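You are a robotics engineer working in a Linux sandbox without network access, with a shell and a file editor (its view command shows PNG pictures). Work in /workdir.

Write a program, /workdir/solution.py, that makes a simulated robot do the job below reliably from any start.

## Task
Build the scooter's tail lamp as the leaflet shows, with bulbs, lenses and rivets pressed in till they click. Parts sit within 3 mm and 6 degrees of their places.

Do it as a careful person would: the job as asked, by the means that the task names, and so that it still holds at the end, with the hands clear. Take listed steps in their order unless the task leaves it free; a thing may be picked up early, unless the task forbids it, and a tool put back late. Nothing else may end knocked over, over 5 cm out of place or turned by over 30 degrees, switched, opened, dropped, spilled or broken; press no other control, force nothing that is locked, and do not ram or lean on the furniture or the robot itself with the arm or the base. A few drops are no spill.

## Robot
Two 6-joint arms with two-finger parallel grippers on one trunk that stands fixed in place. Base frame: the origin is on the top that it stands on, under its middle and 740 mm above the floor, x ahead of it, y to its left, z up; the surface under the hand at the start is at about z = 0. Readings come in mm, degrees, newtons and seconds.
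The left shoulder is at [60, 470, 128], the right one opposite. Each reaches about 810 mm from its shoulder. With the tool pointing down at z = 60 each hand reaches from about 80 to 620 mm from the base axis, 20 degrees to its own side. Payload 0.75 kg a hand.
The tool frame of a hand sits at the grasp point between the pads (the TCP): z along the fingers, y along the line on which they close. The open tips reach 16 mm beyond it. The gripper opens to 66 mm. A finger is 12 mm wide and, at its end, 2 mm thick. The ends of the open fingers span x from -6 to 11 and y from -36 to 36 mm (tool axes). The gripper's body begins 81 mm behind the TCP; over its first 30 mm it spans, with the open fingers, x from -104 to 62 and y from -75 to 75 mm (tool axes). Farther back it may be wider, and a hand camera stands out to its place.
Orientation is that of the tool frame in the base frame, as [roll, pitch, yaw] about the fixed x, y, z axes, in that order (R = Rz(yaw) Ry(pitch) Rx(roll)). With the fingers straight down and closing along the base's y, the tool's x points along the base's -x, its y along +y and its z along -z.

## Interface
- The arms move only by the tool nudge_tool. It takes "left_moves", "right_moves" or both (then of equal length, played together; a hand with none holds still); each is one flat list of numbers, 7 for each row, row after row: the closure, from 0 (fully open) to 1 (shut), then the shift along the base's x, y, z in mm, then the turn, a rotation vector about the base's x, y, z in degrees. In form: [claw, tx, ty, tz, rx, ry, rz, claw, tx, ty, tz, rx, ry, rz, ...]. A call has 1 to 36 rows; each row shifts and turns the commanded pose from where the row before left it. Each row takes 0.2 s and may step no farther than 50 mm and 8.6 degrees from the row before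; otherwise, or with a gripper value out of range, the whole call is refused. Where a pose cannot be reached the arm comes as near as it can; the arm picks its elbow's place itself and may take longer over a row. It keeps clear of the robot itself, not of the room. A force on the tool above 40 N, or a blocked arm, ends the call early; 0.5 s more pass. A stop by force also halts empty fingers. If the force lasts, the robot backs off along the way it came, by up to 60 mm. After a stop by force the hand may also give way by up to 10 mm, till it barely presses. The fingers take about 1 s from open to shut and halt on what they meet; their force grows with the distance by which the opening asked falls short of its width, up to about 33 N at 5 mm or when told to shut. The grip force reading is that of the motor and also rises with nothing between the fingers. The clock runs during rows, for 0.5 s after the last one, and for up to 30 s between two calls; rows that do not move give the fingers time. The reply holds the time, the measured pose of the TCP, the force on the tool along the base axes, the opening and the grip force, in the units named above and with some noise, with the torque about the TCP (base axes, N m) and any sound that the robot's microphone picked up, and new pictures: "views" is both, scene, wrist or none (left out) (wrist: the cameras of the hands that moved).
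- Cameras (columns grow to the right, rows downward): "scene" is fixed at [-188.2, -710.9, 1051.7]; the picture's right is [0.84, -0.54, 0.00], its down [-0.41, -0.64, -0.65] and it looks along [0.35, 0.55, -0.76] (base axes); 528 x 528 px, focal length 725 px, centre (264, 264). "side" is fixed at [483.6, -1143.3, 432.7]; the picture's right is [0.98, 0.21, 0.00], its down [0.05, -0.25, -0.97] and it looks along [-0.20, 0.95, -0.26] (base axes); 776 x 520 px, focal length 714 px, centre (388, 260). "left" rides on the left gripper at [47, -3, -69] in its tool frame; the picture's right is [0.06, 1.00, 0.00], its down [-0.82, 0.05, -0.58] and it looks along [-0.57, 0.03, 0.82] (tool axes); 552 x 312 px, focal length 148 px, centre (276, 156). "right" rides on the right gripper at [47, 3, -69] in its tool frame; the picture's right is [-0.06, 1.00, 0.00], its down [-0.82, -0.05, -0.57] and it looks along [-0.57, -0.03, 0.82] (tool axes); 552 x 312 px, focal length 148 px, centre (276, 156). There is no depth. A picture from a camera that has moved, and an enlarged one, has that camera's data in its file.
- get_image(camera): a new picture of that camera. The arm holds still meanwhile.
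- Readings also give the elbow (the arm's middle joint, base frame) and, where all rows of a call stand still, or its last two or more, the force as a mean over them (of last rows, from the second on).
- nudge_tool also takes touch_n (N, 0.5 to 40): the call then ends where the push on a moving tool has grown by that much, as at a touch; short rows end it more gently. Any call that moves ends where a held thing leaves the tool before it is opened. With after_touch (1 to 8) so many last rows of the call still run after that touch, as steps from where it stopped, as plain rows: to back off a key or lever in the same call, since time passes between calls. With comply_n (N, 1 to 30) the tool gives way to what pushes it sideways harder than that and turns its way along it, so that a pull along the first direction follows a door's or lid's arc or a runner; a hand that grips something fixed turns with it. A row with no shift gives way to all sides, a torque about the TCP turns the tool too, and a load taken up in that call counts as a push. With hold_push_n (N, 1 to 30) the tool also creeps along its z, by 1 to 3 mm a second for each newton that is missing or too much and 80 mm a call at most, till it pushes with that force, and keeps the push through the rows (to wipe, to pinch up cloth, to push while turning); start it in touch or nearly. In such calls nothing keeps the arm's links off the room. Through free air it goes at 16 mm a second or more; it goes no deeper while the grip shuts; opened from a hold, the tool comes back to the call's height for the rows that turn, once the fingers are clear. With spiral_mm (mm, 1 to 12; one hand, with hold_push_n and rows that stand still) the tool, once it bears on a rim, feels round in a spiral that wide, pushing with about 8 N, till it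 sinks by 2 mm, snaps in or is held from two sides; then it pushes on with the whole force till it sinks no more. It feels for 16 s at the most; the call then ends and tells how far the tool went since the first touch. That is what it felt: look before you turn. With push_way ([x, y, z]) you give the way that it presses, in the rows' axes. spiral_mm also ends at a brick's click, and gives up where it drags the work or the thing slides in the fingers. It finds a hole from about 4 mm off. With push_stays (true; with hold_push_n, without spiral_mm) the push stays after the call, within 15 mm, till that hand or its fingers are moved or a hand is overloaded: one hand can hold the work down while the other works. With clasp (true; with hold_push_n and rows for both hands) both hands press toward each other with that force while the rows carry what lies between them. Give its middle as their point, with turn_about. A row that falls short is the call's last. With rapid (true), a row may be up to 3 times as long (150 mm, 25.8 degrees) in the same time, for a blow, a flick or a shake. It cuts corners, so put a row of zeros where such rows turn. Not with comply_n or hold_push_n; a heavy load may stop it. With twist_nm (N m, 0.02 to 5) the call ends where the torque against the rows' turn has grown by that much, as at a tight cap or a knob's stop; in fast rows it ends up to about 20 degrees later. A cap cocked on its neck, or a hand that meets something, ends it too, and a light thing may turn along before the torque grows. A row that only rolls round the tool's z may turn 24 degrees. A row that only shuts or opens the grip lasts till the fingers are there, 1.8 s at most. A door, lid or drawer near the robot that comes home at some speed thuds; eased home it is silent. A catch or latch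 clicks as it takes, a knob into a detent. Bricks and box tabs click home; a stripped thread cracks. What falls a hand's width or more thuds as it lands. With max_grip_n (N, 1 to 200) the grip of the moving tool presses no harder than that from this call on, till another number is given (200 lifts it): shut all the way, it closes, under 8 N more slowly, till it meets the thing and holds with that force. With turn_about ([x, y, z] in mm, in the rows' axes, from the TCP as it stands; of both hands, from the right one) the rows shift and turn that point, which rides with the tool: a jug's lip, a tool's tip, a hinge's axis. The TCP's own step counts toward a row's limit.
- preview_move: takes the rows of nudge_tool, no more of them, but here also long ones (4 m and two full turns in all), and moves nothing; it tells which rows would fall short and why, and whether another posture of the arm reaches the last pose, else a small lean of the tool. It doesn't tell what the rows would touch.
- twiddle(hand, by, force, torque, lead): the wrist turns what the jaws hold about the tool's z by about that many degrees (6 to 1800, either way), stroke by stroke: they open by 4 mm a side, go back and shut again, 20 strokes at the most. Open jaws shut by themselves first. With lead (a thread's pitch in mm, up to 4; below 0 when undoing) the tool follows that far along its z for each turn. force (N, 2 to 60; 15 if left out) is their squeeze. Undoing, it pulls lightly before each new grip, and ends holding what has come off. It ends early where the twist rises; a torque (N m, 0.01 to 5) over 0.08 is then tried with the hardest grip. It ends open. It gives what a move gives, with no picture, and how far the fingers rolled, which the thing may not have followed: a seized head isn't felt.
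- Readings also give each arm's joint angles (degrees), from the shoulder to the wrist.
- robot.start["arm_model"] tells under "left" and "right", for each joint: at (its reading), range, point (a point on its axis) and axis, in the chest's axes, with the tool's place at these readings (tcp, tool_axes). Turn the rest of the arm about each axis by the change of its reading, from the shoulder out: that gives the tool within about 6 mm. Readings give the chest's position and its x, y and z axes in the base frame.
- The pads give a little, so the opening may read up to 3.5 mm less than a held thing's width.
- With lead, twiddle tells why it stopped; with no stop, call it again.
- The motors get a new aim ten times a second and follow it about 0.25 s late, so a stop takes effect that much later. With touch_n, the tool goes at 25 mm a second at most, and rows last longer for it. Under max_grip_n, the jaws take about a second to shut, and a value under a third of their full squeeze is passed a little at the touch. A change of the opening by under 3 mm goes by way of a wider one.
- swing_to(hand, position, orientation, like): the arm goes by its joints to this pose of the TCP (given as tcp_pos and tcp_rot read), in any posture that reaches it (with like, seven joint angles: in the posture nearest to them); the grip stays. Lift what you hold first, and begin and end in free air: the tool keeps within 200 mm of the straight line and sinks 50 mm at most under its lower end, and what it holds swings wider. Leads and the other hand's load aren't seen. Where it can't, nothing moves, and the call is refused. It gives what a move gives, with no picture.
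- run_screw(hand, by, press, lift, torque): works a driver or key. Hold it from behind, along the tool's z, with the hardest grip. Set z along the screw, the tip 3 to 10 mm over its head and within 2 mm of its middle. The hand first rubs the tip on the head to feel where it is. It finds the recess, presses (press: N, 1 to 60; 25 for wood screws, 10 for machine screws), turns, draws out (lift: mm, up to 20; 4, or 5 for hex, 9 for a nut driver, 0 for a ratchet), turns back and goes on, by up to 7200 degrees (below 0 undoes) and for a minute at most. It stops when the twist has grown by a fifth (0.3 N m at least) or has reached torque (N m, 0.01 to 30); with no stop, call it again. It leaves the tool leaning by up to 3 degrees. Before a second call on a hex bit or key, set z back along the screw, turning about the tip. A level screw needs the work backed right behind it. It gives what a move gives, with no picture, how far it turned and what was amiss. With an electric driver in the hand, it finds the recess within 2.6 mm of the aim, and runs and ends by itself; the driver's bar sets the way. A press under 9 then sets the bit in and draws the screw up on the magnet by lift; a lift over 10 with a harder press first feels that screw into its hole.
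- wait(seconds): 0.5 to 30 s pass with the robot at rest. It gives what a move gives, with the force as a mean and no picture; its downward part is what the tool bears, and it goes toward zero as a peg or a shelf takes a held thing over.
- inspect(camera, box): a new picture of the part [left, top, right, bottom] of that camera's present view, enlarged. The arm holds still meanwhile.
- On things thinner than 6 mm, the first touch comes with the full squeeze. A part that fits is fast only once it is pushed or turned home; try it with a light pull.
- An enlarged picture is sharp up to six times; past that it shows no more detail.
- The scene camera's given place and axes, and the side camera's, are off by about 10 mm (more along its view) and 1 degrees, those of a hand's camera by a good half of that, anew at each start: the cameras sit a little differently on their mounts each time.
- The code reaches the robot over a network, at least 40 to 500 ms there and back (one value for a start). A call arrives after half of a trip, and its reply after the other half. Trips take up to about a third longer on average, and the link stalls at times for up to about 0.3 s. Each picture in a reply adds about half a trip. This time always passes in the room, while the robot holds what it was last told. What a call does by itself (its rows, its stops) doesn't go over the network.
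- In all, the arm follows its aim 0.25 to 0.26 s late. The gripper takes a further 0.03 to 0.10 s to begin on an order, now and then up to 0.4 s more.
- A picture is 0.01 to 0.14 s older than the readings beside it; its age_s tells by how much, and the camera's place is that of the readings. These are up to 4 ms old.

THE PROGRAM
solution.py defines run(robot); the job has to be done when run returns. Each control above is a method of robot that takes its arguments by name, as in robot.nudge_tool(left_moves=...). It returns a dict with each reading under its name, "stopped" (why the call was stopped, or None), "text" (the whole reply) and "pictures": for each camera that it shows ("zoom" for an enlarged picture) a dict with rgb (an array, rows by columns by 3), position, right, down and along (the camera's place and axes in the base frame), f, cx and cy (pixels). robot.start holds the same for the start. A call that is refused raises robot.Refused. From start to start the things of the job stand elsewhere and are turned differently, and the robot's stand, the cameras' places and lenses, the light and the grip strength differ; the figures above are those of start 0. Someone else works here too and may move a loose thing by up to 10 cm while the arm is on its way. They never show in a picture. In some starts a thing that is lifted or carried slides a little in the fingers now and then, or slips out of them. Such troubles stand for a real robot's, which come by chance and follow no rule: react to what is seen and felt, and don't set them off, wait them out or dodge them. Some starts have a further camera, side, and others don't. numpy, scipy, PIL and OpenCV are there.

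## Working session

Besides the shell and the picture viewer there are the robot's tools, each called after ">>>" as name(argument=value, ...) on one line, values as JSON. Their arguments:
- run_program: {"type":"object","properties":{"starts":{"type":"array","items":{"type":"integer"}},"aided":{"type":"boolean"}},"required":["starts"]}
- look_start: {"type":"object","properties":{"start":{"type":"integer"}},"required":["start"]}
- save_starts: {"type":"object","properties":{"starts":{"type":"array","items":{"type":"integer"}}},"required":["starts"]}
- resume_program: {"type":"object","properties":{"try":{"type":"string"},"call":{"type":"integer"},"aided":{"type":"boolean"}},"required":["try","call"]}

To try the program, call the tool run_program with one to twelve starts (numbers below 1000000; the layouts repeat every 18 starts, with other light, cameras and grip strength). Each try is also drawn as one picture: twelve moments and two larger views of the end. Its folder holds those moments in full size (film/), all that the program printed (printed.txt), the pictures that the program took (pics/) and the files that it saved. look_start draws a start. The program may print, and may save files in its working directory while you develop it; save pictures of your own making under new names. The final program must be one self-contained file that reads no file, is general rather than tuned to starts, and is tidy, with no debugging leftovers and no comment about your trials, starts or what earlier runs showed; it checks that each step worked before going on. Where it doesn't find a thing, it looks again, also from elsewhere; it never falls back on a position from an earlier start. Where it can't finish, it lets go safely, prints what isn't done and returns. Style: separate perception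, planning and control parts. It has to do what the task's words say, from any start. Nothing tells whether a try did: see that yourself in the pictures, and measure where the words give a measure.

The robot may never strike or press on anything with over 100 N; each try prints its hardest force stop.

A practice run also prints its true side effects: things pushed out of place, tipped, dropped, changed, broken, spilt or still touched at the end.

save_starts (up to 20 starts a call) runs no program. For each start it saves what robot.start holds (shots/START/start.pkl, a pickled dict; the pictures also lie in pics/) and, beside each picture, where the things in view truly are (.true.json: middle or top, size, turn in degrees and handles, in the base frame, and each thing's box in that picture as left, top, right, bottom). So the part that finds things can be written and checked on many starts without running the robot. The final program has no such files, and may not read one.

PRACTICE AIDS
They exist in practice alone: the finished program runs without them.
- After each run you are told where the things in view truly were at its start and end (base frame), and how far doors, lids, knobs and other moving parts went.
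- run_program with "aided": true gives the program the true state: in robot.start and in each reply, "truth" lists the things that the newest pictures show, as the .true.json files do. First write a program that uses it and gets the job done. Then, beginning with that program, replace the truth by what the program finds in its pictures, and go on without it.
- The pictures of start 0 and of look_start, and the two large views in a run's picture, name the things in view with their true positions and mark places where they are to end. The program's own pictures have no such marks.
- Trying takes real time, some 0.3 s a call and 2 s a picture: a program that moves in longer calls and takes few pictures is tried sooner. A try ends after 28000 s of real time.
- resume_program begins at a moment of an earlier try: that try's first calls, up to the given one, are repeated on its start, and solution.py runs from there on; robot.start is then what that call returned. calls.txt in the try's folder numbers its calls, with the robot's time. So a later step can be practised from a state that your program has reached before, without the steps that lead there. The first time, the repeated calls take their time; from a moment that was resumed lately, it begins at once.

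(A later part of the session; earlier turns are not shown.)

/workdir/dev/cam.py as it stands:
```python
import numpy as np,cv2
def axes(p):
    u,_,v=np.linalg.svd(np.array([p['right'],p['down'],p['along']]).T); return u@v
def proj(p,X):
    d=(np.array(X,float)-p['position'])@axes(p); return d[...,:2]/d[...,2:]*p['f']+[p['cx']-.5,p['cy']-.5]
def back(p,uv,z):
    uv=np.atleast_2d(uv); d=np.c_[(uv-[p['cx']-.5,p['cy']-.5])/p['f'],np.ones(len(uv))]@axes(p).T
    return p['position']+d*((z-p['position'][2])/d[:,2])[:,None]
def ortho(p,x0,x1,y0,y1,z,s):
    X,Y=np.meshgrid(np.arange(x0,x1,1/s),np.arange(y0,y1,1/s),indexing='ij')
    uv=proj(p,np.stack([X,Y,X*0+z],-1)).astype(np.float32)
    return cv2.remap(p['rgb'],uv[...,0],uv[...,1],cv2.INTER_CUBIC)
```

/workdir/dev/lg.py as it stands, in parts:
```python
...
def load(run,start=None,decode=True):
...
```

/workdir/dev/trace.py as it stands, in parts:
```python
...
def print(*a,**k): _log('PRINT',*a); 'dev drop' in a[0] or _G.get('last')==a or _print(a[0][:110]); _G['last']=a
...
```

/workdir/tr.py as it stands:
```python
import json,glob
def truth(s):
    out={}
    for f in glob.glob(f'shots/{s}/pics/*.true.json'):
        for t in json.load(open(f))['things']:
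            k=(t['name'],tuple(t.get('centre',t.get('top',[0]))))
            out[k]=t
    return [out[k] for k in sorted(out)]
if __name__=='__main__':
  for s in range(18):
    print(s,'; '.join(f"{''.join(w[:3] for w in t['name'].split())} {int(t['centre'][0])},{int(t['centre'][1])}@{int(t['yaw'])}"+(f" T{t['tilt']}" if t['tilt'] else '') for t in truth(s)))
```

>>> run_program(starts=[54,55,56,60,61,67,83,89], aided=true)

```text
start 54: the program ran to its end; ended at 957 s after 411 calls; force stops 0; side effects: none; picture: runs/026_start54/film.png
truly, at the start (base frame, mm): long reflector middle [185.0, -54.0, 10.0], turned 137.0 degrees; round reflector middle [95.0, 58.0, 10.0], turned 16.0 degrees; round reflector middle [388.0, 143.0, 10.0], turned -45.0 degrees; black lamp surround middle [462.0, -98.0, 7.0], turned -86.0 degrees; clear stop bulb middle [129.0, -155.0, 21.0], turned -7.0 degrees; clear stop bulb middle [332.0, -98.0, 21.0], turned 94.0 degrees; orange indicator bulb middle [236.0, 104.0, 19.0], turned -123.0 degrees; orange indicator bulb middle [146.0, -280.0, 19.0], turned -5.0 degrees; red lens middle [266.0, 278.0, 24.0], turned -140.0 degrees; orange lens middle [324.0, 57.0, 24.0], turned 53.0 degrees; orange lens middle [434.0, 224.0, 24.0], turned -140.0 degrees; push rivet middle [389.0, -111.0, 12.0], turned -4.0 degrees; push rivet middle [450.0, -298.0, 12.0], turned -175.0 degrees; bulb board middle [304.0, -255.0, 10.0], turned -90.0 degrees; large lapped valve middle [274.0, -405.0, 40.0], turned -90.0 degrees; small lapped valve middle [274.0, -465.0, 40.0], turned -90.0 degrees
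truly, at the end (base frame, mm): long reflector middle [263.0, -40.0, 44.0], turned 91.0 degrees; round reflector middle [263.0, -116.0, 44.0], turned 46.0 degrees; round reflector middle [263.0, 36.0, 44.0], turned -63.0 degrees; black lamp surround middle [262.0, -40.0, 41.0], turned -90.0 degrees; clear stop bulb middle [263.0, -60.0, 57.0], turned -90.0 degrees; clear stop bulb middle [263.0, -20.0, 57.0], turned 90.0 degrees; orange indicator bulb middle [263.0, 36.0, 55.0], turned -90.0 degrees; orange indicator bulb middle [263.0, -116.0, 55.0], turned -90.0 degrees; red lens middle [263.0, -40.0, 58.0], turned 90.0 degrees; orange lens middle [263.0, 36.0, 58.0], turned 98.0 degrees; orange lens middle [263.0, -116.0, 58.0], turned 180.0 degrees; push rivet middle [389.0, -111.0, 12.0], turned -4.0 degrees; push rivet middle [450.0, -298.0, 12.0], turned -175.0 degrees; large lapped valve middle [274.0, -405.0, 40.0], turned -90.0 degrees; small lapped valve middle [274.0, -465.0, 40.0], turned -90.0 degrees; piston box middle [275.0, 460.0, 25.0], turned -86.0 degrees
truly, parts that move: brown carton right top flap turns from 90 (shut) to 0 (open) degrees: -0 at the start, -0 to -0 on the way, -0 at the end
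DROP long reflector
Setback: the fingers do not get down beside the long reflector
DROP round reflector
Setback: the orange lens is not where it was
Setback: stopped in row 8 (right hand): the held thing left the tool; the commanded pose is now the measured o
DROP surround
Cannot finish: no surround is to be seen
Not done: surround not fitted; rivet not fitted; rivet not fitted
snaps 7 pops 0

start 55: the program ran to its end; ended at 1023 s after 383 calls; force stops 0; side effects: none; picture: runs/026_start55/film.png
truly, at the start (base frame, mm): long reflector middle [397.0, -145.0, 10.0], turned -105.0 degrees; round reflector middle [131.0, -33.0, 10.0], turned 60.0 degrees; round reflector middle [385.0, 161.0, 10.0], turned -62.0 degrees; black lamp surround middle [493.0, 6.0, 7.0], turned 90.0 degrees; clear stop bulb middle [181.0, 38.0, 21.0], turned -15.0 degrees; clear stop bulb middle [120.0, -148.0, 21.0], turned -143.0 degrees; orange indicator bulb middle [156.0, -300.0, 19.0], turned 131.0 degrees; orange indicator bulb middle [205.0, -128.0, 19.0], turned -138.0 degrees; red lens middle [343.0, 26.0, 24.0], turned -68.0 degrees; orange lens middle [270.0, 240.0, 24.0], turned -57.0 degrees; orange lens middle [136.0, 160.0, 24.0], turned -66.0 degrees; push rivet middle [305.0, -80.0, 12.0], turned 46.0 degrees; push rivet middle [456.0, -287.0, 12.0], turned -27.0 degrees; bulb board middle [304.0, -255.0, 10.0], turned -90.0 degrees; large lapped valve middle [274.0, -405.0, 40.0], turned -90.0 degrees; red rubber seal middle [380.0, -433.0, 14.0], turned -90.0 degrees
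truly, at the end (base frame, mm): long reflector middle [263.0, -3.0, 56.0], turned -91.0 degrees; round reflector middle [263.0, -117.0, 44.0], turned -29.0 degrees; round reflector middle [263.0, 37.0, 44.0], turned -77.0 degrees; black lamp surround middle [493.0, 6.0, 7.0], turned 90.0 degrees; clear stop bulb middle [263.0, -60.0, 57.0], turned -88.0 degrees; clear stop bulb middle [454.0, -44.0, 10.0], turned -169.0 degrees; orange indicator bulb middle [156.0, -300.0, 19.0], turned 131.0 degrees; orange indicator bulb middle [205.0, -128.0, 19.0], turned -138.0 degrees; red lens middle [343.0, 26.0, 24.0], turned -68.0 degrees; orange lens middle [270.0, 240.0, 24.0], turned -57.0 degrees; orange lens middle [136.0, 160.0, 24.0], turned -66.0 degrees; push rivet middle [305.0, -80.0, 12.0], turned 46.0 degrees; push rivet middle [456.0, -287.0, 12.0], turned -27.0 degrees; large lapped valve middle [274.0, -405.0, 40.0], turned -90.0 degrees; small lapped valve middle [274.0, -465.0, 40.0], turned -90.0 degrees; valve block middle [249.0, -435.0, 16.0], turned -90.0 degrees
truly, parts that move: brown carton right top flap turns from 90 (shut) to 0 (open) degrees: -0 at the start, -0 to -0 on the way, -0 at the end
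DROP clear bulb
PUSH clear bulb -20
Setback: the clear bulb is not where it was
Setback: the fingers do not get down beside the clear bulb
DROP clear bulb
PUSH clear bulb -20
PUSH clear bulb 20
Setback: the clear bulb is not where it was
Setback: there is no way to take the clear bulb
Setback: stopped in row 19 (left hand): the arm was blocked; the commanded pose is now the measured one
Setback: stopped in row 17 (left hand): the arm was blocked; the commanded pose is now the measured one
Setback: stopped in row 5 (left hand): the arm was blocked; the commanded pose is now the measured one
Cannot finish: the arm keeps meeting something
Cannot clear the hands: stopped in row 7 (left hand): the arm was blocked; the commanded pose is now the measu
Not done: clear bulb not fitted; orange bulb not fitted; orange bulb not fitted; orange lens not fitted; orang
snaps 3 pops 2

start 56: the program ran to its end; ended at 613 s after 282 calls; force stops 0; side effects: none; picture: runs/026_start56/film.png
truly, at the start (base frame, mm): long reflector middle [369.0, -38.0, 10.0], turned 77.0 degrees; round reflector middle [117.0, 26.0, 10.0], turned -58.0 degrees; round reflector middle [86.0, 176.0, 10.0], turned -90.0 degrees; black lamp surround middle [464.0, -64.0, 7.0], turned 91.0 degrees; clear stop bulb middle [445.0, -242.0, 21.0], turned -115.0 degrees; clear stop bulb middle [107.0, -159.0, 21.0], turned 79.0 degrees; orange indicator bulb middle [178.0, -44.0, 19.0], turned -73.0 degrees; orange indicator bulb middle [391.0, -125.0, 19.0], turned 56.0 degrees; red lens middle [432.0, 303.0, 24.0], turned -155.0 degrees; orange lens middle [388.0, 199.0, 24.0], turned -33.0 degrees; orange lens middle [303.0, 182.0, 24.0], turned -160.0 degrees; push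 rivet middle [309.0, 8.0, 12.0], turned 52.0 degrees; push rivet middle [182.0, -79.0, 12.0], turned 65.0 degrees; bulb board middle [304.0, -255.0, 10.0], turned -90.0 degrees; large lapped valve middle [274.0, -405.0, 40.0], turned -90.0 degrees; hollow dowel middle [225.0, -405.0, 18.0], turned -90.0 degrees
truly, at the end (base frame, mm): long reflector middle [263.0, -40.0, 44.0], turned 90.0 degrees; round reflector middle [263.0, -116.0, 44.0], turned -14.0 degrees; round reflector middle [263.0, 37.0, 44.0], turned -60.0 degrees; black lamp surround middle [464.0, -64.0, 7.0], turned 91.0 degrees; clear stop bulb middle [279.0, 11.0, 47.0], turned 70.0 degrees; clear stop bulb middle [263.0, -60.0, 57.0], turned 89.0 degrees; orange indicator bulb middle [178.0, -44.0, 19.0], turned -73.0 degrees; orange indicator bulb middle [391.0, -125.0, 19.0], turned 56.0 degrees; red lens middle [432.0, 303.0, 24.0], turned -155.0 degrees; orange lens middle [388.0, 199.0, 24.0], turned -33.0 degrees; orange lens middle [303.0, 182.0, 24.0], turned -160.0 degrees; push rivet middle [309.0, 8.0, 12.0], turned 52.0 degrees; push rivet middle [182.0, -79.0, 12.0], turned 65.0 degrees; large lapped valve middle [274.0, -405.0, 40.0], turned -90.0 degrees; small lapped valve middle [274.0, -465.0, 40.0], turned -90.0 degrees; piston box middle [275.0, 460.0, 25.0], turned -86.0 degrees
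truly, parts that move: brown carton right top flap turns from 90 (shut) to 0 (open) degrees: -0 at the start, -0 to -0 on the way, -0 at the end
DROP clear bulb
Setback: there is no way to take the clear bulb
Cannot finish: no clear bulb is to be seen
Not done: clear bulb not fitted; orange bulb not fitted; orange bulb not fitted; orange lens not fitted; orang
snaps 1 pops 0

start 60: the program ran to its end; ended at 941 s after 372 calls; force stops 0; side effects: none; picture: runs/026_start60/film.png
truly, at the start (base frame, mm): long reflector middle [484.0, -259.0, 10.0], turned 104.0 degrees; round reflector middle [361.0, 186.0, 10.0], turned 61.0 degrees; round reflector middle [211.0, 53.0, 10.0], turned -28.0 degrees; black lamp surround middle [474.0, -64.0, 7.0], turned -95.0 degrees; clear stop bulb middle [195.0, -332.0, 21.0], turned -107.0 degrees; clear stop bulb middle [146.0, -110.0, 21.0], turned 173.0 degrees; orange indicator bulb middle [201.0, -89.0, 19.0], turned 52.0 degrees; orange indicator bulb middle [305.0, -163.0, 19.0], turned -94.0 degrees; red lens middle [346.0, -82.0, 24.0], turned 84.0 degrees; orange lens middle [174.0, 165.0, 24.0], turned -123.0 degrees; orange lens middle [507.0, 219.0, 24.0], turned 52.0 degrees; push rivet middle [346.0, -168.0, 12.0], turned 127.0 degrees; push rivet middle [202.0, -255.0, 12.0], turned -86.0 degrees; large lapped valve middle [274.0, -405.0, 40.0], turned -90.0 degrees; small lapped valve middle [274.0, -465.0, 40.0], turned -90.0 degrees; bulb board middle [303.0, -255.0, 10.0], turned -90.0 degrees
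truly, at the end (base frame, mm): long reflector middle [263.0, -41.0, 44.0], turned 90.0 degrees; round reflector middle [264.0, 36.0, 44.0], turned 44.0 degrees; round reflector middle [262.0, -116.0, 44.0], turned 47.0 degrees; black lamp surround middle [474.0, -64.0, 7.0], turned -95.0 degrees; clear stop bulb middle [263.0, -20.0, 57.0], turned -89.0 degrees; clear stop bulb middle [263.0, -60.0, 57.0], turned 90.0 degrees; orange indicator bulb middle [263.0, 36.0, 55.0], turned 90.0 degrees; orange indicator bulb middle [263.0, -116.0, 55.0], turned -90.0 degrees; red lens middle [346.0, -82.0, 24.0], turned 84.0 degrees; orange lens middle [413.0, -61.0, 23.0], turned 78.0 degrees; orange lens middle [137.0, 32.0, 24.0], turned -53.0 degrees; push rivet middle [346.0, -168.0, 12.0], turned 127.0 degrees; push rivet middle [202.0, -255.0, 12.0], turned -86.0 degrees; large lapped valve middle [274.0, -405.0, 40.0], turned -90.0 degrees; small lapped valve middle [274.0, -465.0, 40.0], turned -90.0 degrees; piston box middle [275.0, 460.0, 25.0], turned -86.0 degrees
truly, parts that move: brown carton right top flap turns from 90 (shut) to 0 (open) degrees: -0 at the start, -0 to -0 on the way, -0 at the end
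DROP orange lens
Setback: a bulb may have come loose under the orange lens
Cannot finish: a step has failed ten times over
Not done: orange lens not fitted; orange lens not fitted; red lens not fitted; surround not fitted; rivet not 
snaps 4 pops 1

start 61: the program ran to its end; ended at 1002 s after 414 calls; force stops 0; side effects: none; picture: runs/026_start61/film.png
truly, at the start (base frame, mm): long reflector middle [334.0, 123.0, 10.0], turned -119.0 degrees; round reflector middle [154.0, 197.0, 10.0], turned -132.0 degrees; round reflector middle [230.0, 241.0, 10.0], turned -143.0 degrees; black lamp surround middle [456.0, 65.0, 7.0], turned -89.0 degrees; clear stop bulb middle [162.0, -147.0, 21.0], turned 49.0 degrees; clear stop bulb middle [373.0, -175.0, 21.0], turned 89.0 degrees; orange indicator bulb middle [112.0, -169.0, 19.0], turned -130.0 degrees; orange indicator bulb middle [413.0, -324.0, 19.0], turned 106.0 degrees; red lens middle [347.0, -18.0, 24.0], turned -174.0 degrees; orange lens middle [154.0, 36.0, 24.0], turned 30.0 degrees; orange lens middle [385.0, 336.0, 24.0], turned 158.0 degrees; push rivet middle [224.0, -145.0, 12.0], turned 1.0 degrees; push rivet middle [426.0, -185.0, 12.0], turned -142.0 degrees; bulb board middle [304.0, -255.0, 10.0], turned -90.0 degrees; large lapped valve middle [274.0, -405.0, 40.0], turned -90.0 degrees; red rubber seal middle [380.0, -433.0, 14.0], turned -90.0 degrees
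truly, at the end (base frame, mm): long reflector middle [110.0, -52.0, 10.0], turned 32.0 degrees; round reflector middle [263.0, 35.0, 44.0], turned -117.0 degrees; round reflector middle [263.0, -116.0, 44.0], turned -130.0 degrees; black lamp surround middle [456.0, 65.0, 7.0], turned -89.0 degrees; clear stop bulb middle [125.0, -44.0, 11.0], turned -65.0 degrees; clear stop bulb middle [397.0, -165.0, 10.0], turned 53.0 degrees; orange indicator bulb middle [112.0, -169.0, 19.0], turned -130.0 degrees; orange indicator bulb middle [413.0, -324.0, 19.0], turned 106.0 degrees; red lens middle [347.0, -18.0, 24.0], turned -174.0 degrees; orange lens middle [154.0, 36.0, 24.0], turned 30.0 degrees; orange lens middle [385.0, 336.0, 24.0], turned 158.0 degrees; push rivet middle [224.0, -145.0, 12.0], turned 1.0 degrees; push rivet middle [426.0, -185.0, 12.0], turned -142.0 degrees; large lapped valve middle [274.0, -405.0, 40.0], turned -90.0 degrees; small lapped valve middle [274.0, -465.0, 40.0], turned -90.0 degrees; piston box middle [275.0, 460.0, 25.0], turned -86.0 degrees
truly, parts that move: brown carton right top flap turns from 90 (shut) to 0 (open) degrees: -0 at the start, -0 to -0 on the way, -0 at the end
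DROP clear bulb
Setback: there is no way to take the clear bulb
DROP clear bulb
PUSH clear bulb 20
Setback: the clear bulb lies badly in the hand
PUSH clear bulb 20
Setback: the clear bulb lies badly in the hand
Setback: the clear bulb does not find its seat
Setback: the fingers do not get down beside the clear bulb
Setback: stopped in row 19 (right hand): the arm was blocked (hand on the robot's body); the commanded pose is
Setback: the fingers do not get down beside the clear bulb
Cannot finish: a step has failed ten times over
Not done: clear bulb not fitted; orange bulb not fitted; orange bulb not fitted; orange lens not fitted; orang
snaps 1 pops 1

start 67: the program ran to its end; ended at 1052 s after 460 calls; force stops 0; side effects: none; picture: runs/026_start67/film.png
truly, at the start (base frame, mm): long reflector middle [358.0, -67.0, 10.0], turned -34.0 degrees; round reflector middle [195.0, 54.0, 10.0], turned -68.0 degrees; round reflector middle [284.0, 264.0, 10.0], turned 93.0 degrees; black lamp surround middle [470.0, -22.0, 7.0], turned -95.0 degrees; clear stop bulb middle [153.0, -96.0, 21.0], turned -38.0 degrees; clear stop bulb middle [417.0, -321.0, 21.0], turned 17.0 degrees; orange indicator bulb middle [458.0, -323.0, 19.0], turned -13.0 degrees; orange indicator bulb middle [425.0, -208.0, 19.0], turned -30.0 degrees; red lens middle [366.0, 113.0, 24.0], turned 101.0 degrees; orange lens middle [131.0, 155.0, 24.0], turned 175.0 degrees; orange lens middle [195.0, 237.0, 24.0], turned -84.0 degrees; push rivet middle [223.0, -160.0, 12.0], turned -39.0 degrees; push rivet middle [270.0, 140.0, 12.0], turned -9.0 degrees; bulb board middle [304.0, -255.0, 10.0], turned -90.0 degrees; large lapped valve middle [274.0, -405.0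, 40.0], turned -90.0 degrees; red rubber seal middle [380.0, -433.0, 14.0], turned -90.0 degrees
truly, at the end (base frame, mm): long reflector middle [263.0, -40.0, 44.0], turned 90.0 degrees; round reflector middle [263.0, -116.0, 44.0], turned -143.0 degrees; round reflector middle [263.0, 37.0, 44.0], turned 78.0 degrees; black lamp surround middle [263.0, -40.0, 41.0], turned -89.0 degrees; clear stop bulb middle [263.0, -60.0, 57.0], turned -90.0 degrees; clear stop bulb middle [263.0, -20.0, 57.0], turned 90.0 degrees; orange indicator bulb middle [263.0, -116.0, 55.0], turned 90.0 degrees; orange indicator bulb middle [263.0, 36.0, 55.0], turned 91.0 degrees; red lens middle [263.0, -40.0, 58.0], turned 90.0 degrees; orange lens middle [263.0, 36.0, 58.0], turned 160.0 degrees; orange lens middle [263.0, -116.0, 58.0], turned 59.0 degrees; push rivet middle [223.0, -160.0, 12.0], turned -39.0 degrees; push rivet middle [270.0, 140.0, 12.0], turned -9.0 degrees; large lapped valve middle [274.0, -405.0, 40.0], turned -90.0 degrees; small lapped valve middle [274.0, -465.0, 40.0], turned -90.0 degrees; valve block middle [249.0, -435.0, 16.0], turned -90.0 degrees
truly, parts that move: brown carton right wall turns from 90 (shut) to 0 (open) degrees: 2 at the start, 2 to 2 on the way, 2 at the end; brown carton back wall turns from 90 (shut) to 0 (open) degrees: 178 at the start, 178 to 178 on the way, 178 at the end; brown carton back top flap turns from 90 (shut) to 0 (open) degrees: 0 at the start, 0 to 0 on the way, 0 at the end; brown carton right top flap turns from 90 (shut) to 0 (open) degrees: -0 at the start, -0 to -0 on the way, -0 at the end
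DROP orange lens
Setback: the orange lens is not where it was
DROP orange lens
DROP red lens
DROP surround
Cannot finish: no surround is to be seen
Not done: surround not fitted; rivet not fitted; rivet not fitted
snaps 7 pops 0

start 83: the program ran to its end; ended at 998 s after 436 calls; force stops 0; side effects: none; picture: runs/026_start83/film.png
truly, at the start (base frame, mm): long reflector middle [173.0, 50.0, 10.0], turned 0.0 degrees; round reflector middle [310.0, 105.0, 10.0], turned 13.0 degrees; round reflector middle [256.0, 238.0, 10.0], turned 115.0 degrees; black lamp surround middle [475.0, -10.0, 7.0], turned -94.0 degrees; clear stop bulb middle [140.0, -65.0, 21.0], turned -19.0 degrees; clear stop bulb middle [380.0, -190.0, 21.0], turned 34.0 degrees; orange indicator bulb middle [401.0, -34.0, 19.0], turned 36.0 degrees; orange indicator bulb middle [490.0, -198.0, 19.0], turned 139.0 degrees; red lens middle [522.0, -269.0, 24.0], turned 169.0 degrees; orange lens middle [388.0, -105.0, 24.0], turned 73.0 degrees; orange lens middle [327.0, 312.0, 24.0], turned 18.0 degrees; push rivet middle [363.0, 14.0, 12.0], turned -49.0 degrees; push rivet middle [181.0, -161.0, 12.0], turned -45.0 degrees; bulb board middle [303.0, -255.0, 10.0], turned -90.0 degrees; large lapped valve middle [274.0, -405.0, 40.0], turned -90.0 degrees; tail lamp leaflet middle [639.0, 2.0, 133.0], turned -87.0 degrees
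truly, at the end (base frame, mm): long reflector middle [263.0, -40.0, 44.0], turned -91.0 degrees; round reflector middle [263.0, -116.0, 44.0], turned 150.0 degrees; round reflector middle [263.0, 36.0, 44.0], turned 101.0 degrees; black lamp surround middle [263.0, -40.0, 41.0], turned -90.0 degrees; clear stop bulb middle [263.0, -60.0, 57.0], turned -90.0 degrees; clear stop bulb middle [263.0, -20.0, 57.0], turned 90.0 degrees; orange indicator bulb middle [263.0, 36.0, 55.0], turned 90.0 degrees; orange indicator bulb middle [263.0, -116.0, 55.0], turned 90.0 degrees; red lens middle [263.0, -40.0, 58.0], turned -90.0 degrees; orange lens middle [263.0, 36.0, 58.0], turned 105.0 degrees; orange lens middle [263.0, -116.0, 58.0], turned -56.0 degrees; push rivet middle [263.0, 77.0, 37.0], turned 4.0 degrees; push rivet middle [263.0, -157.0, 37.0], turned -30.0 degrees; large lapped valve middle [274.0, -405.0, 40.0], turned -90.0 degrees; small lapped valve middle [274.0, -465.0, 40.0], turned -90.0 degrees; piston box middle [275.0, 460.0, 25.0], turned -86.0 degrees
truly, parts that move: brown carton right top flap turns from 90 (shut) to 0 (open) degrees: -0 at the start, -0 to -0 on the way, -0 at the end
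DROP long reflector
Setback: the fingers have not closed on the long reflector
DROP round reflector
Setback: the round reflector does not find its seat
DROP rivet
Setback: the rivet is not where it was
DROP rivet
The tail lamp is built.
snaps 9 pops 0

start 89: the program ran to its end; ended at 1020 s after 460 calls; force stops 0; side effects: none; picture: runs/026_start89/film.png
truly, at the start (base frame, mm): long reflector middle [305.0, 158.0, 10.0], turned -170.0 degrees; round reflector middle [328.0, -51.0, 10.0], turned 54.0 degrees; round reflector middle [147.0, 161.0, 10.0], turned 62.0 degrees; black lamp surround middle [463.0, 1.0, 7.0], turned -95.0 degrees; clear stop bulb middle [179.0, -81.0, 21.0], turned -40.0 degrees; clear stop bulb middle [205.0, -169.0, 21.0], turned -114.0 degrees; orange indicator bulb middle [336.0, -170.0, 19.0], turned 7.0 degrees; orange indicator bulb middle [462.0, -252.0, 19.0], turned -130.0 degrees; red lens middle [352.0, 53.0, 24.0], turned -150.0 degrees; orange lens middle [478.0, 221.0, 24.0], turned -45.0 degrees; orange lens middle [284.0, 251.0, 24.0], turned 82.0 degrees; push rivet middle [390.0, -31.0, 12.0], turned 101.0 degrees; push rivet middle [217.0, -234.0, 12.0], turned -18.0 degrees; bulb board middle [304.0, -255.0, 10.0], turned -90.0 degrees; large lapped valve middle [274.0, -405.0, 40.0], turned -90.0 degrees; tail lamp leaflet middle [630.0, -49.0, 133.0], turned -86.0 degrees
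truly, at the end (base frame, mm): long reflector middle [263.0, -39.0, 44.0], turned 90.0 degrees; round reflector middle [263.0, -117.0, 44.0], turned 71.0 degrees; round reflector middle [263.0, 36.0, 44.0], turned 78.0 degrees; black lamp surround middle [463.0, 1.0, 7.0], turned -95.0 degrees; clear stop bulb middle [263.0, -60.0, 57.0], turned 91.0 degrees; clear stop bulb middle [263.0, -20.0, 57.0], turned -90.0 degrees; orange indicator bulb middle [263.0, 36.0, 55.0], turned 90.0 degrees; orange indicator bulb middle [263.0, -116.0, 55.0], turned 90.0 degrees; red lens middle [352.0, 53.0, 24.0], turned -150.0 degrees; orange lens middle [478.0, 221.0, 24.0], turned -45.0 degrees; orange lens middle [284.0, 251.0, 24.0], turned 82.0 degrees; push rivet middle [390.0, -31.0, 12.0], turned 101.0 degrees; push rivet middle [217.0, -234.0, 12.0], turned -18.0 degrees; large lapped valve middle [274.0, -405.0, 40.0], turned -90.0 degrees; small lapped valve middle [274.0, -465.0, 40.0], turned -90.0 degrees; piston box middle [275.0, 460.0, 25.0], turned -86.0 degrees
truly, parts that move: brown carton right top flap turns from 90 (shut) to 0 (open) degrees: -0 at the start, -0 to -0 on the way, -0 at the end
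Setback: the round reflector is not where it was
DROP clear bulb
Setback: the clear bulb is not where it was
PUSH clear bulb 20
DROP clear bulb
Setback: there is no way to take the clear bulb
DROP orange bulb
Setback: the fingers do not get down beside the orange bulb
DROP orange bulb
Cannot finish: dev end 7
Not done: orange lens not fitted; orange lens not fitted; red lens not fitted; surround not fitted; rivet not 
snaps 5 pops 1
```

```bash
cd /workdir && ./build final; cat dev/show.py; ./py dev/show.py 026 55 120 400 | cut -c1-170
```

```text
import sys; from lg import load
a=sys.argv; L=load(a[1],a[2] if a[2]!='-' else None,False); lo=int(a[3]) if len(a)>3 else 0; hi=int(a[4]) if len(a)>4 else 1e9
for e in L:
    if e.get('tag')=='log' and lo<=e['n']<=hi: print(e['n'],e['kw']['s'][:400])
122 sits round reflector sup 0.85/0.85/0.85#1
122 == clear bulb
124 locate 0.4 -1.0 1.9 -0.0 -0.0 164.6 z -0.6 like 1.00 sup 1.00/1.00/0.93#14
126 took right 185 38 20 lean 10 cost 8.0 w 18.7
129 inhand -0.1 0.1 -0.0 -0.6 0.5 0.3 sup 0.87/0.87/0.83#13
130 DROP clear bulb 270 -46 61
132 PRINT Setback: dev drop
136 == clear bulb
138 locate 0.0 -0.3 0.6 -0.0 -0.0 36.3 z -0.3 like 1.00 sup 1.00/1.00/0.64#14
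140 locate 0.1 0.1 -0.5 0.0 0.0 -0.2 z -0.8 like 1.00 sup 0.98/0.98/0.93#14
142 took right 124 -148 20 lean 10 cost 8.2 w 18.2
145 inhand 0.3 0.1 -0.3 -0.4 0.1 -0.4 sup 0.93/0.93/0.92#13
150 pressed clear bulb err 0.2 -0.0 -0.1 u -20 right snaps 1 pops 0
153 sits clear bulb sup 0.94/0.94/0.94#1
153 == clear bulb
159 perched clear bulb ('270 -71 52', '74')
162 locate 19.2 1.9 25.6 -47.1 -91.9 47.3 z 56.4 like 0.52 sup 0.61/1.00/0.30#40
165 locate -1.3 5.0 -0.6 -1.9 -1.3 1.9 z 56.7 like 0.41 sup 0.60/0.80/0.38#42
168 took right 274 -71 52 lean 100 cost 62.3 w 22.3
169 PUTDOWN 110 0 10 90 90
175 PRINT PUSH clear bulb -20
177 NOTSITS clear bulb sup 0.28/0.28/0.28#1
177 == clear bulb
179 locate None sup 0.53/1.00/0.00#29
179 PRINT Setback: the clear bulb is not where it was
179 == clear bulb
181 locate None sup 0.48/0.60/0.44#58
181 PRINT Setback: the clear bulb is not where it was
181 == clear bulb
185 find 2 views want 2 got 2 [('clear bulb', '183 6 23', '0', '0.91'), ('clear bulb', '145 2 21', '0', '0.81')]
187 locate -26.1 -6.0 12.3 -93.0 51.8 -61.3 z 14.6 like 0.89 sup 0.32/0.94/0.90#68
189 locate 0.4 -0.5 0.1 -2.1 -1.5 -0.6 z 15.1 like 0.76 sup 0.72/0.90/0.90#14
190 PRINT Setback: the fingers do not get down beside the clear bulb
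191 == clear bulb
194 locate -13.4 8.6 25.2 -135.0 66.9 -91.0 z 25.5 like 0.85 sup 0.56/0.74/0.45#70
197 locate -12.5 9.2 26.5 -120.1 88.0 -89.7 z -0.5 like 0.89 sup 0.40/0.67/0.30#70
199 took right 146 2 20 lean 10 cost 8.6 w 19.6
202 inhand -0.1 0.1 0.4 2.9 -4.6 1.9 sup 0.84/0.88/0.88#13
209 pressed clear bulb err 0.4 -0.1 0.2 u 20 right snaps 2 pops 1
212 sits clear bulb sup 0.94/0.94/0.94#1
212 == clear bulb
214 locate 0.4 -0.7 -0.3 -0.5 0.1 -0.5 z 16.0 like 0.89 sup 0.88/0.88/0.69#14
216 took right 176 6 12 lean 90 cost 15.2 w 20.9
217 PUTDOWN 112 10 10 90 -120
223 == clear bulb
227 locate 0.0 -3.3 -4.5 -4.8 -0.5 0.8 z 12.8 like 0.90 sup 0.96/0.96/0.92#14
231 locate 0.8 0.7 -0.1 4.1 1.0 -0.9 z 12.4 like 0.94 sup 0.92/0.92/0.68#14
235 locate -0.7 -1.4 0.4 -6.0 4.3 95.7 z 13.5 like 0.68 sup 0.84/0.91/0.89#14
240 took right 127 3 11 lean 60 cost 29.7 w 20.9
244 inhand -0.1 5.5 1.2 73.4 3.9 -45.7 sup 0.64/0.77/0.54#48
245 DROP clear bulb 262 -50 72
247 PRINT Setback: dev drop
251 == clear bulb
257 perched clear bulb ('261 -78 49', '94')
259 locate -0.3 1.1 1.1 -1.5 2.8 121.6 z 51.6 like 0.93 sup 1.00/1.00/0.45#13
261 locate -1.4 0.6 -1.2 -0.1 -1.0 0.2 z 50.0 like 0.91 sup 0.87/0.87/0.66#45
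263 locate 1.2 -0.3 1.4 0.1 0.9 -0.0 z 51.2 like 0.95 sup 0.93/0.93/0.48#13
266 took right 262 -79 51 lean 36 cost 61.5 w 18.6
269 inhand 1.5 -0.2 -0.0 -3.3 1.6 -4.1 sup 0.91/0.91/0.84#13
274 pressed clear bulb err 0.2 0.1 0.0 u -20 right snaps 3 pops 2
277 sits clear bulb sup 1.00/1.00/1.00#1
277 PRINT PUSH clear bulb -20
279 sits clear bulb sup 1.00/1.00/1.00#1
286 pressed BYTIP err -0.9 -0.2 0.3 u -20 right snaps 3 pops 2
287 PRINT PUSH clear bulb 20
289 NOTSITS clear bulb sup 0.25/0.25/0.25#1
289 == clear bulb
291 locate None sup 0.21/0.97/0.97#6
291 PRINT Setback: the clear bulb is not where it was
291 == clear bulb
297 perched clear bulb None
301 find 2 views want 1 got 0 []
310 find 4 views want 1 got 1 [('clear bulb', '459 -47 10', '90', '0.84')]
310 PRINT Setback: there is no way to take the clear bulb
310 == clear bulb
314 find 2 views want 1 got 1 [('clear bulb', '458 -48 10', '90', '0.85')]
314 PRINT Setback: there is no way to take the clear bulb
314 == clear bulb
318 find 2 views want 1 got 0 []
328 find 4 views want 1 got 0 []
356 find 13 views want 1 got 0 []
362 perched clear bulb None
363 PRINT Setback: stopped in row 19 (left hand): the arm was blocked; the commanded pose is now the measured one
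365 == clear bulb
369 find 2 views want 1 got 0 []
370 PRINT Setback: stopped in row 17 (left hand): the arm was blocked; the commanded pose is now the measured one
372 == clear bulb
376 find 2 views want 1 got 0 []
377 PRINT Setback: stopped in row 17 (left hand): the arm was blocked; the commanded pose is now the measured one
379 == clear bulb
380 PRINT Setback: stopped in row 5 (left hand): the arm was blocked; the commanded pose is now the measured one
380 PRINT Cannot finish: the arm keeps meeting something
383 PRINT Cannot clear the hands: stopped in row 7 (left hand): the arm was blocked; the commanded pose is now the measured one
383 PRINT Not done: clear bulb not fitted; orange bulb not fitted; orange bulb not fitted; orange lens not fitted; orange lens not fitted; red lens not fitted; surround n
383 cpu 120
```

```bash
cd /workdir && ./py dev/rp.py 026 55 352 384 | cut -c1-200; cat > dev/tru.py <<'EOF'
"""tru.py RUN START name lo hi: truth of the named things whenever it changes"""
from pre import *
a=sys.argv; L=load(a[1],a[2],False); last=None
for e in L:
    if int(a[4])<=e['n']<=int(a[5]) and e['r'].get('truth'):
        t=[(x['name'][:8],[int(c) for c in x['centre']],int(x['yaw']),x['tilt']) for x in e['r']['truth'] if any(w in x['name'] for w in a[3].split(','))]
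        if t and t!=last: print(e['n'],t)
        last=t
EOF
./py dev/tru.py 026 55 clear,long 130 290 | cut -c1-150
```

```text
353 l 9 sum [114.5  12.7   5. ] pad [517.3 274.  248.6] w 65.8 F [ 6. -4.  2.] q [-21.  46.  20.  -4. 115. -22.]  
355 l 10 sum [ -33.8 -137.2   -6.7] pad [478.5 128.4 241.2] w 65.8 F [ 2. -0.  1.] q [-36.  43.  28.  -7.  97. -36.]  
356     find 13 views want 1 got 0 []
357 l 13 sum [-189.1 -148.1  -55.5] pad [280.5 -14.9 192.7] w 65.8 F [-1.  2.  0.] q [-62.  62.   3.  -8. 119. -64.]  
359 l 10 sum [-63.2 -23.9   5.7] pad [221.4 -50.8 210.9] w 65.8 F [-1.  1.  1.] q [-79.  58.  10.  20. 112. -72.]  
361 l 12 sum [ 72.   70.5 -15.6] pad [316.2  -8.3 195.9] w 65.8 F [ 10. -13.   9.] q [-55.  60.   7. -17. 114. -59.]  
362     perched clear bulb None
363 l 19 sum [-22.5 388.7  33.1] pad [482.8 177.6 228.5] w 65.8 F [ 2. -1.  2.] q [-30.  58.   2. -11. 123. -38.]  stopped in row 19 (left hand): the arm was blocked; the comm
363     PRINT Setback: stopped in row 19 (left hand): the arm was blocked; the commanded pose is now the measured one
364 l 4 sum [-1.9  1.2  3.6] pad [483.4 176.7 222. ] w 65.8 F [ 0. -1. -1.] q [-30.  59.   2. -11. 123. -38.]  
365     == clear bulb
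366 l 11 sum [ -94.6 -158.4    8.6] pad [383.9  12.2 213.9] w 65.8 F [ 10. -12.   7.] q [-51.  58.   6.  -8. 109. -52.]  
368 l 9 sum [ 84.6  21.2 -10.5] pad [472.5  41.6 211.7] w 65.8 F [ 13. -12.  11.] q [-43.  60.   5.  -8. 100. -44.]  
369     find 2 views want 1 got 0 []
370 l 17 sum [-195.4  377.8  -20.5] pad [494.3 189.7 216.7] w 65.8 F [ 1. -1.  1.] q [-31.  61.   0.  -4. 124. -34.]  stopped in row 17 (left hand): the arm was blocked; the comm
370     PRINT Setback: stopped in row 17 (left hand): the arm was blocked; the commanded pose is now the measured one
371 l 4 sum [-1.9  1.2  3.7] pad [495.6 189.  204.2] w 65.8 F [ 1. -1. -1.] q [-31.  62.   0.  -4. 124. -34.]  
372     == clear bulb
373 l 12 sum [-105.9 -169.3   20.2] pad [383.3  14.2 215.4] w 65.8 F [  9. -12.   7.] q [-51.  58.   7.  -8. 109. -52.]  
375 l 9 sum [ 84.6  21.2 -10.5] pad [472.9  42.6 211.6] w 65.8 F [ 13. -12.  10.] q [-43.  60.   5.  -8. 100. -44.]  
376     find 2 views want 1 got 0 []
377 l 17 sum [-195.4  377.8  -20.5] pad [495.9 193.6 217.5] w 65.8 F [ 2. -1.  2.] q [-30.  59.   2.  -5. 123. -33.]  stopped in row 17 (left hand): the arm was blocked; the comm
377     PRINT Setback: stopped in row 17 (left hand): the arm was blocked; the commanded pose is now the measured one
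378 l 4 sum [-1.9  1.2  3.7] pad [494.9 194.9 225.7] w 65.8 F [-1.  1.  1.] q [-30.  60.   0.  -4. 124. -33.]  
379     == clear bulb
380 l 12 sum [-107.4 -173.1   19.4] pad [485.9 170.1 183.4] w 65.8 F [3. 0. 1.] q [-33.  63.   2.  -6. 123. -38.]  stopped in row 5 (left hand): the arm was blocked; the comma
380     PRINT Setback: stopped in row 5 (left hand): the arm was blocked; the commanded pose is now the measured one
380     PRINT Cannot finish: the arm keeps meeting something
381 l 4 sum [-1.7  1.2  4. ] pad [486.1 172.  180.6] w 65.8 F [ 0. -1. -1.] q [-32.  64.   2.  -5. 124. -37.]  
383 l 15 sum [-210.1  249.7   21.4] pad [502.6 191.4 158.8] w 65.8 F [2. 0. 1.] q [-30.  66.   3.  -6. 123. -36.]  stopped in row 7 (left hand): the arm was blocked; the comma
383     PRINT Cannot clear the hands: stopped in row 7 (left hand): the arm was blocked; the commanded pose is now the measured one
383     PRINT Not done: clear bulb not fitted; orange bulb not fitted; orange bulb not fitted; orange lens not fitted; orange lens not fitted; red lens not fi
383     cpu 120
130 [('long ref', [264, -40, 44], -90, 0), ('clear st', [267, -46, 82], -90, 1), ('clear st', [120, -148, 21], -143, 0)]
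131 [('long ref', [263, -40, 44], -90, 0), ('clear st', [260, -30, 55], 24, 90), ('clear st', [120, -148, 21], -143, 0)]
142 [('long ref', [263, -40, 44], -90, 0), ('clear st', [260, -30, 55], 24, 90), ('clear st', [120, -148, 21], -143, 1)]
143 [('long ref', [263, -40, 44], -90, 0), ('clear st', [260, -30, 55], 24, 90), ('clear st', [119, -148, 78], -143, 1)]
144 [('long ref', [263, -40, 44], -90, 0), ('clear st', [260, -30, 55], 24, 90), ('clear st', [263, -62, 83], -90, 1)]
145 [('long ref', [263, -40, 44], -90, 0), ('clear st', [260, -30, 55], 24, 90), ('clear st', [263, -62, 83], -90, 0)]
146 [('long ref', [263, -40, 44], -90, 0), ('clear st', [260, -30, 55], 24, 90), ('clear st', [263, -60, 70], -90, 0)]
147 [('long ref', [263, -40, 44], -90, 0), ('clear st', [260, -30, 55], 24, 90), ('clear st', [263, -60, 61], -90, 0)]
148 [('long ref', [263, -40, 44], -90, 0), ('clear st', [260, -30, 55], 24, 90), ('clear st', [263, -60, 57], -90, 0)]
149 [('long ref', [263, -40, 44], -90, 0), ('clear st', [260, -30, 55], 24, 90), ('clear st', [263, -60, 56], -90, 0)]
150 [('long ref', [263, -40, 44], -90, 0), ('clear st', [260, -30, 55], 24, 90), ('clear st', [263, -60, 57], -90, 0)]
166 [('long ref', [262, -40, 46], -90, 4), ('clear st', [260, -30, 55], 24, 90), ('clear st', [263, -60, 57], -90, 0)]
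167 [('long ref', [262, -40, 44], -90, 0), ('clear st', [260, -30, 55], 24, 90), ('clear st', [263, -60, 57], -90, 0)]
168 [('long ref', [262, -40, 46], -90, 7), ('clear st', [260, -30, 55], 24, 90), ('clear st', [267, -60, 58], -90, 14)]
169 [('long ref', [262, -38, 94], -94, 1), ('clear st', [265, -24, 96], 29, 104), ('clear st', [268, -58, 105], -89, 6)]
170 [('long ref', [157, 7, 36], 176, 13), ('clear st', [170, 5, 41], -68, 93), ('clear st', [135, 2, 44], -169, 13)]
171 [('long ref', [158, 7, 17], 176, 10), ('clear st', [171, 5, 21], -68, 96), ('clear st', [137, 1, 25], -167, 13)]
172 [('long ref', [159, 9, 10], 178, 1), ('clear st', [172, 7, 12], -63, 104), ('clear st', [138, 3, 22], -165, 13)]
173 [('long ref', [159, 9, 10], 178, 0), ('clear st', [172, 7, 12], -64, 103), ('clear st', [138, 3, 22], -165, 13)]
174 [('long ref', [158, 9, 10], 178, 0), ('clear st', [172, 7, 12], -67, 102), ('clear st', [142, 3, 21], -161, 8)]
190 [('long ref', [159, 9, 10], 178, 0), ('clear st', [172, 7, 12], -68, 102), ('clear st', [141, 3, 21], -162, 7)]
191 [('long ref', [159, 10, 10], 178, 0), ('clear st', [172, 7, 12], -69, 102), ('clear st', [141, 4, 21], -162, 6)]
199 [('long ref', [158, 9, 10], -180, 0), ('clear st', [172, 8, 12], -70, 101), ('clear st', [141, 2, 21], -162, 7)]
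200 [('long ref', [158, 6, 10], -176, 0), ('clear st', [172, 7, 12], -68, 101), ('clear st', [142, 3, 78], -162, 6)]
201 [('long ref', [158, 6, 10], -176, 0), ('clear st', [172, 7, 12], -68, 101), ('clear st', [265, -20, 83], 87, 5)]
203 [('long ref', [158, 6, 10], -176, 0), ('clear st', [172, 7, 12], -68, 101), ('clear st', [263, -22, 70], 90, 0)]
204 [('long ref', [158, 6, 10], -176, 0), ('clear st', [172, 7, 12], -68, 101), ('clear st', [264, -21, 71], 90, 0)]
205 [('long ref', [158, 6, 10], -176, 0), ('clear st', [172, 7, 12], -68, 101), ('clear st', [264, -19, 71], 90, 1)]
206 [('long ref', [158, 6, 10], -176, 0), ('clear st', [172, 7, 12], -68, 101), ('clear st', [263, -20, 60], 90, 0)]
207 [('long ref', [158, 6, 10], -176, 0), ('clear st', [172, 7, 12], -68, 101), ('clear st', [263, -20, 58], 90, 1)]
208 [('long ref', [158, 6, 10], -176, 0), ('clear st', [172, 7, 12], -68, 101), ('clear st', [263, -20, 57], 90, 1)]
209 [('long ref', [158, 6, 10], -176, 0), ('clear st', [172, 7, 12], -68, 101), ('clear st', [263, -20, 57], 91, 1)]
210 [('long ref', [158, 6, 10], -176, 0), ('clear st', [172, 7, 12], -68, 101), ('clear st', [263, -20, 57], 92, 0)]
215 [('long ref', [159, -1, 10], -178, 0), ('clear st', [171, 0, 12], -68, 101), ('clear st', [263, -20, 57], 92, 0)]
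216 [('long ref', [163, -3, 10], -161, 1), ('clear st', [168, 5, 15], -67, 106), ('clear st', [263, -20, 57], 92, 0)]
217 [('long ref', [164, -3, 69], -161, 1), ('clear st', [168, 5, 74], -67, 106), ('clear st', [263, -20, 57], 92, 0)]
218 [('long ref', [112, 1, 30], 150, 12), ('clear st', [120, 3, 36], -120, 94), ('clear st', [263, -20, 57], 92, 0)]
219 [('long ref', [115, 0, 14], 150, 6), ('clear st', [124, 2, 19], -119, 94), ('clear st', [263, -20, 57], 92, 0)]
220 [('long ref', [115, 0, 10], 149, 0), ('clear st', [123, 2, 13], -119, 94), ('clear st', [263, -20, 57], 92, 0)]
222 [('long ref', [115, 0, 10], 150, 0), ('clear st', [122, 2, 13], -120, 90), ('clear st', [263, -20, 57], 92, 0)]
239 [('long ref', [111, -5, 13], 150, 10), ('clear st', [118, -4, 16], -120, 90), ('clear st', [263, -20, 57], 92, 0)]
240 [('long ref', [114, 0, 10], 149, 1), ('clear st', [122, 2, 13], -120, 90), ('clear st', [263, -20, 57], 92, 0)]
241 [('long ref', [115, 2, 68], 149, 1), ('clear st', [123, 4, 71], -120, 90), ('clear st', [263, -20, 57], 92, 0)]
242 [('long ref', [272, -54, 88], 99, 97), ('clear st', [267, -59, 93], -4, 8), ('clear st', [454, -44, 10], -169, 90)]
243 [('long ref', [271, -54, 88], 96, 97), ('clear st', [266, -59, 93], -4, 9), ('clear st', [454, -44, 10], -169, 90)]
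245 [('long ref', [263, -46, 88], 96, 97), ('clear st', [258, -51, 93], -4, 9), ('clear st', [454, -44, 10], -169, 90)]
246 [('long ref', [263, -3, 56], -91, 18), ('clear st', [258, -78, 51], -88, 92), ('clear st', [454, -44, 10], -169, 90)]
266 [('long ref', [263, -3, 56], -91, 18), ('clear st', [258, -77, 52], -89, 92), ('clear st', [454, -44, 10], -169, 90)]
267 [('long ref', [263, -3, 56], -91, 18), ('clear st', [258, -76, 117], -89, 92), ('clear st', [454, -44, 10], -169, 90)]
268 [('long ref', [263, -3, 56], -91, 18), ('clear st', [263, -61, 81], -84, 1), ('clear st', [454, -44, 10], -169, 90)]
270 [('long ref', [263, -3, 56], -91, 18), ('clear st', [262, -60, 68], -90, 1), ('clear st', [454, -44, 10], -169, 90)]
271 [('long ref', [263, -3, 56], -91, 18), ('clear st', [263, -60, 63], -90, 1), ('clear st', [454, -44, 10], -169, 90)]
272 [('long ref', [263, -3, 56], -91, 18), ('clear st', [263, -60, 57], -89, 1), ('clear st', [454, -44, 10], -169, 90)]
273 [('long ref', [263, -3, 56], -91, 18), ('clear st', [263, -60, 57], -89, 0), ('clear st', [454, -44, 10], -169, 90)]
274 [('long ref', [263, -3, 56], -91, 18), ('clear st', [263, -60, 57], -88, 0), ('clear st', [454, -44, 10], -169, 90)]
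```

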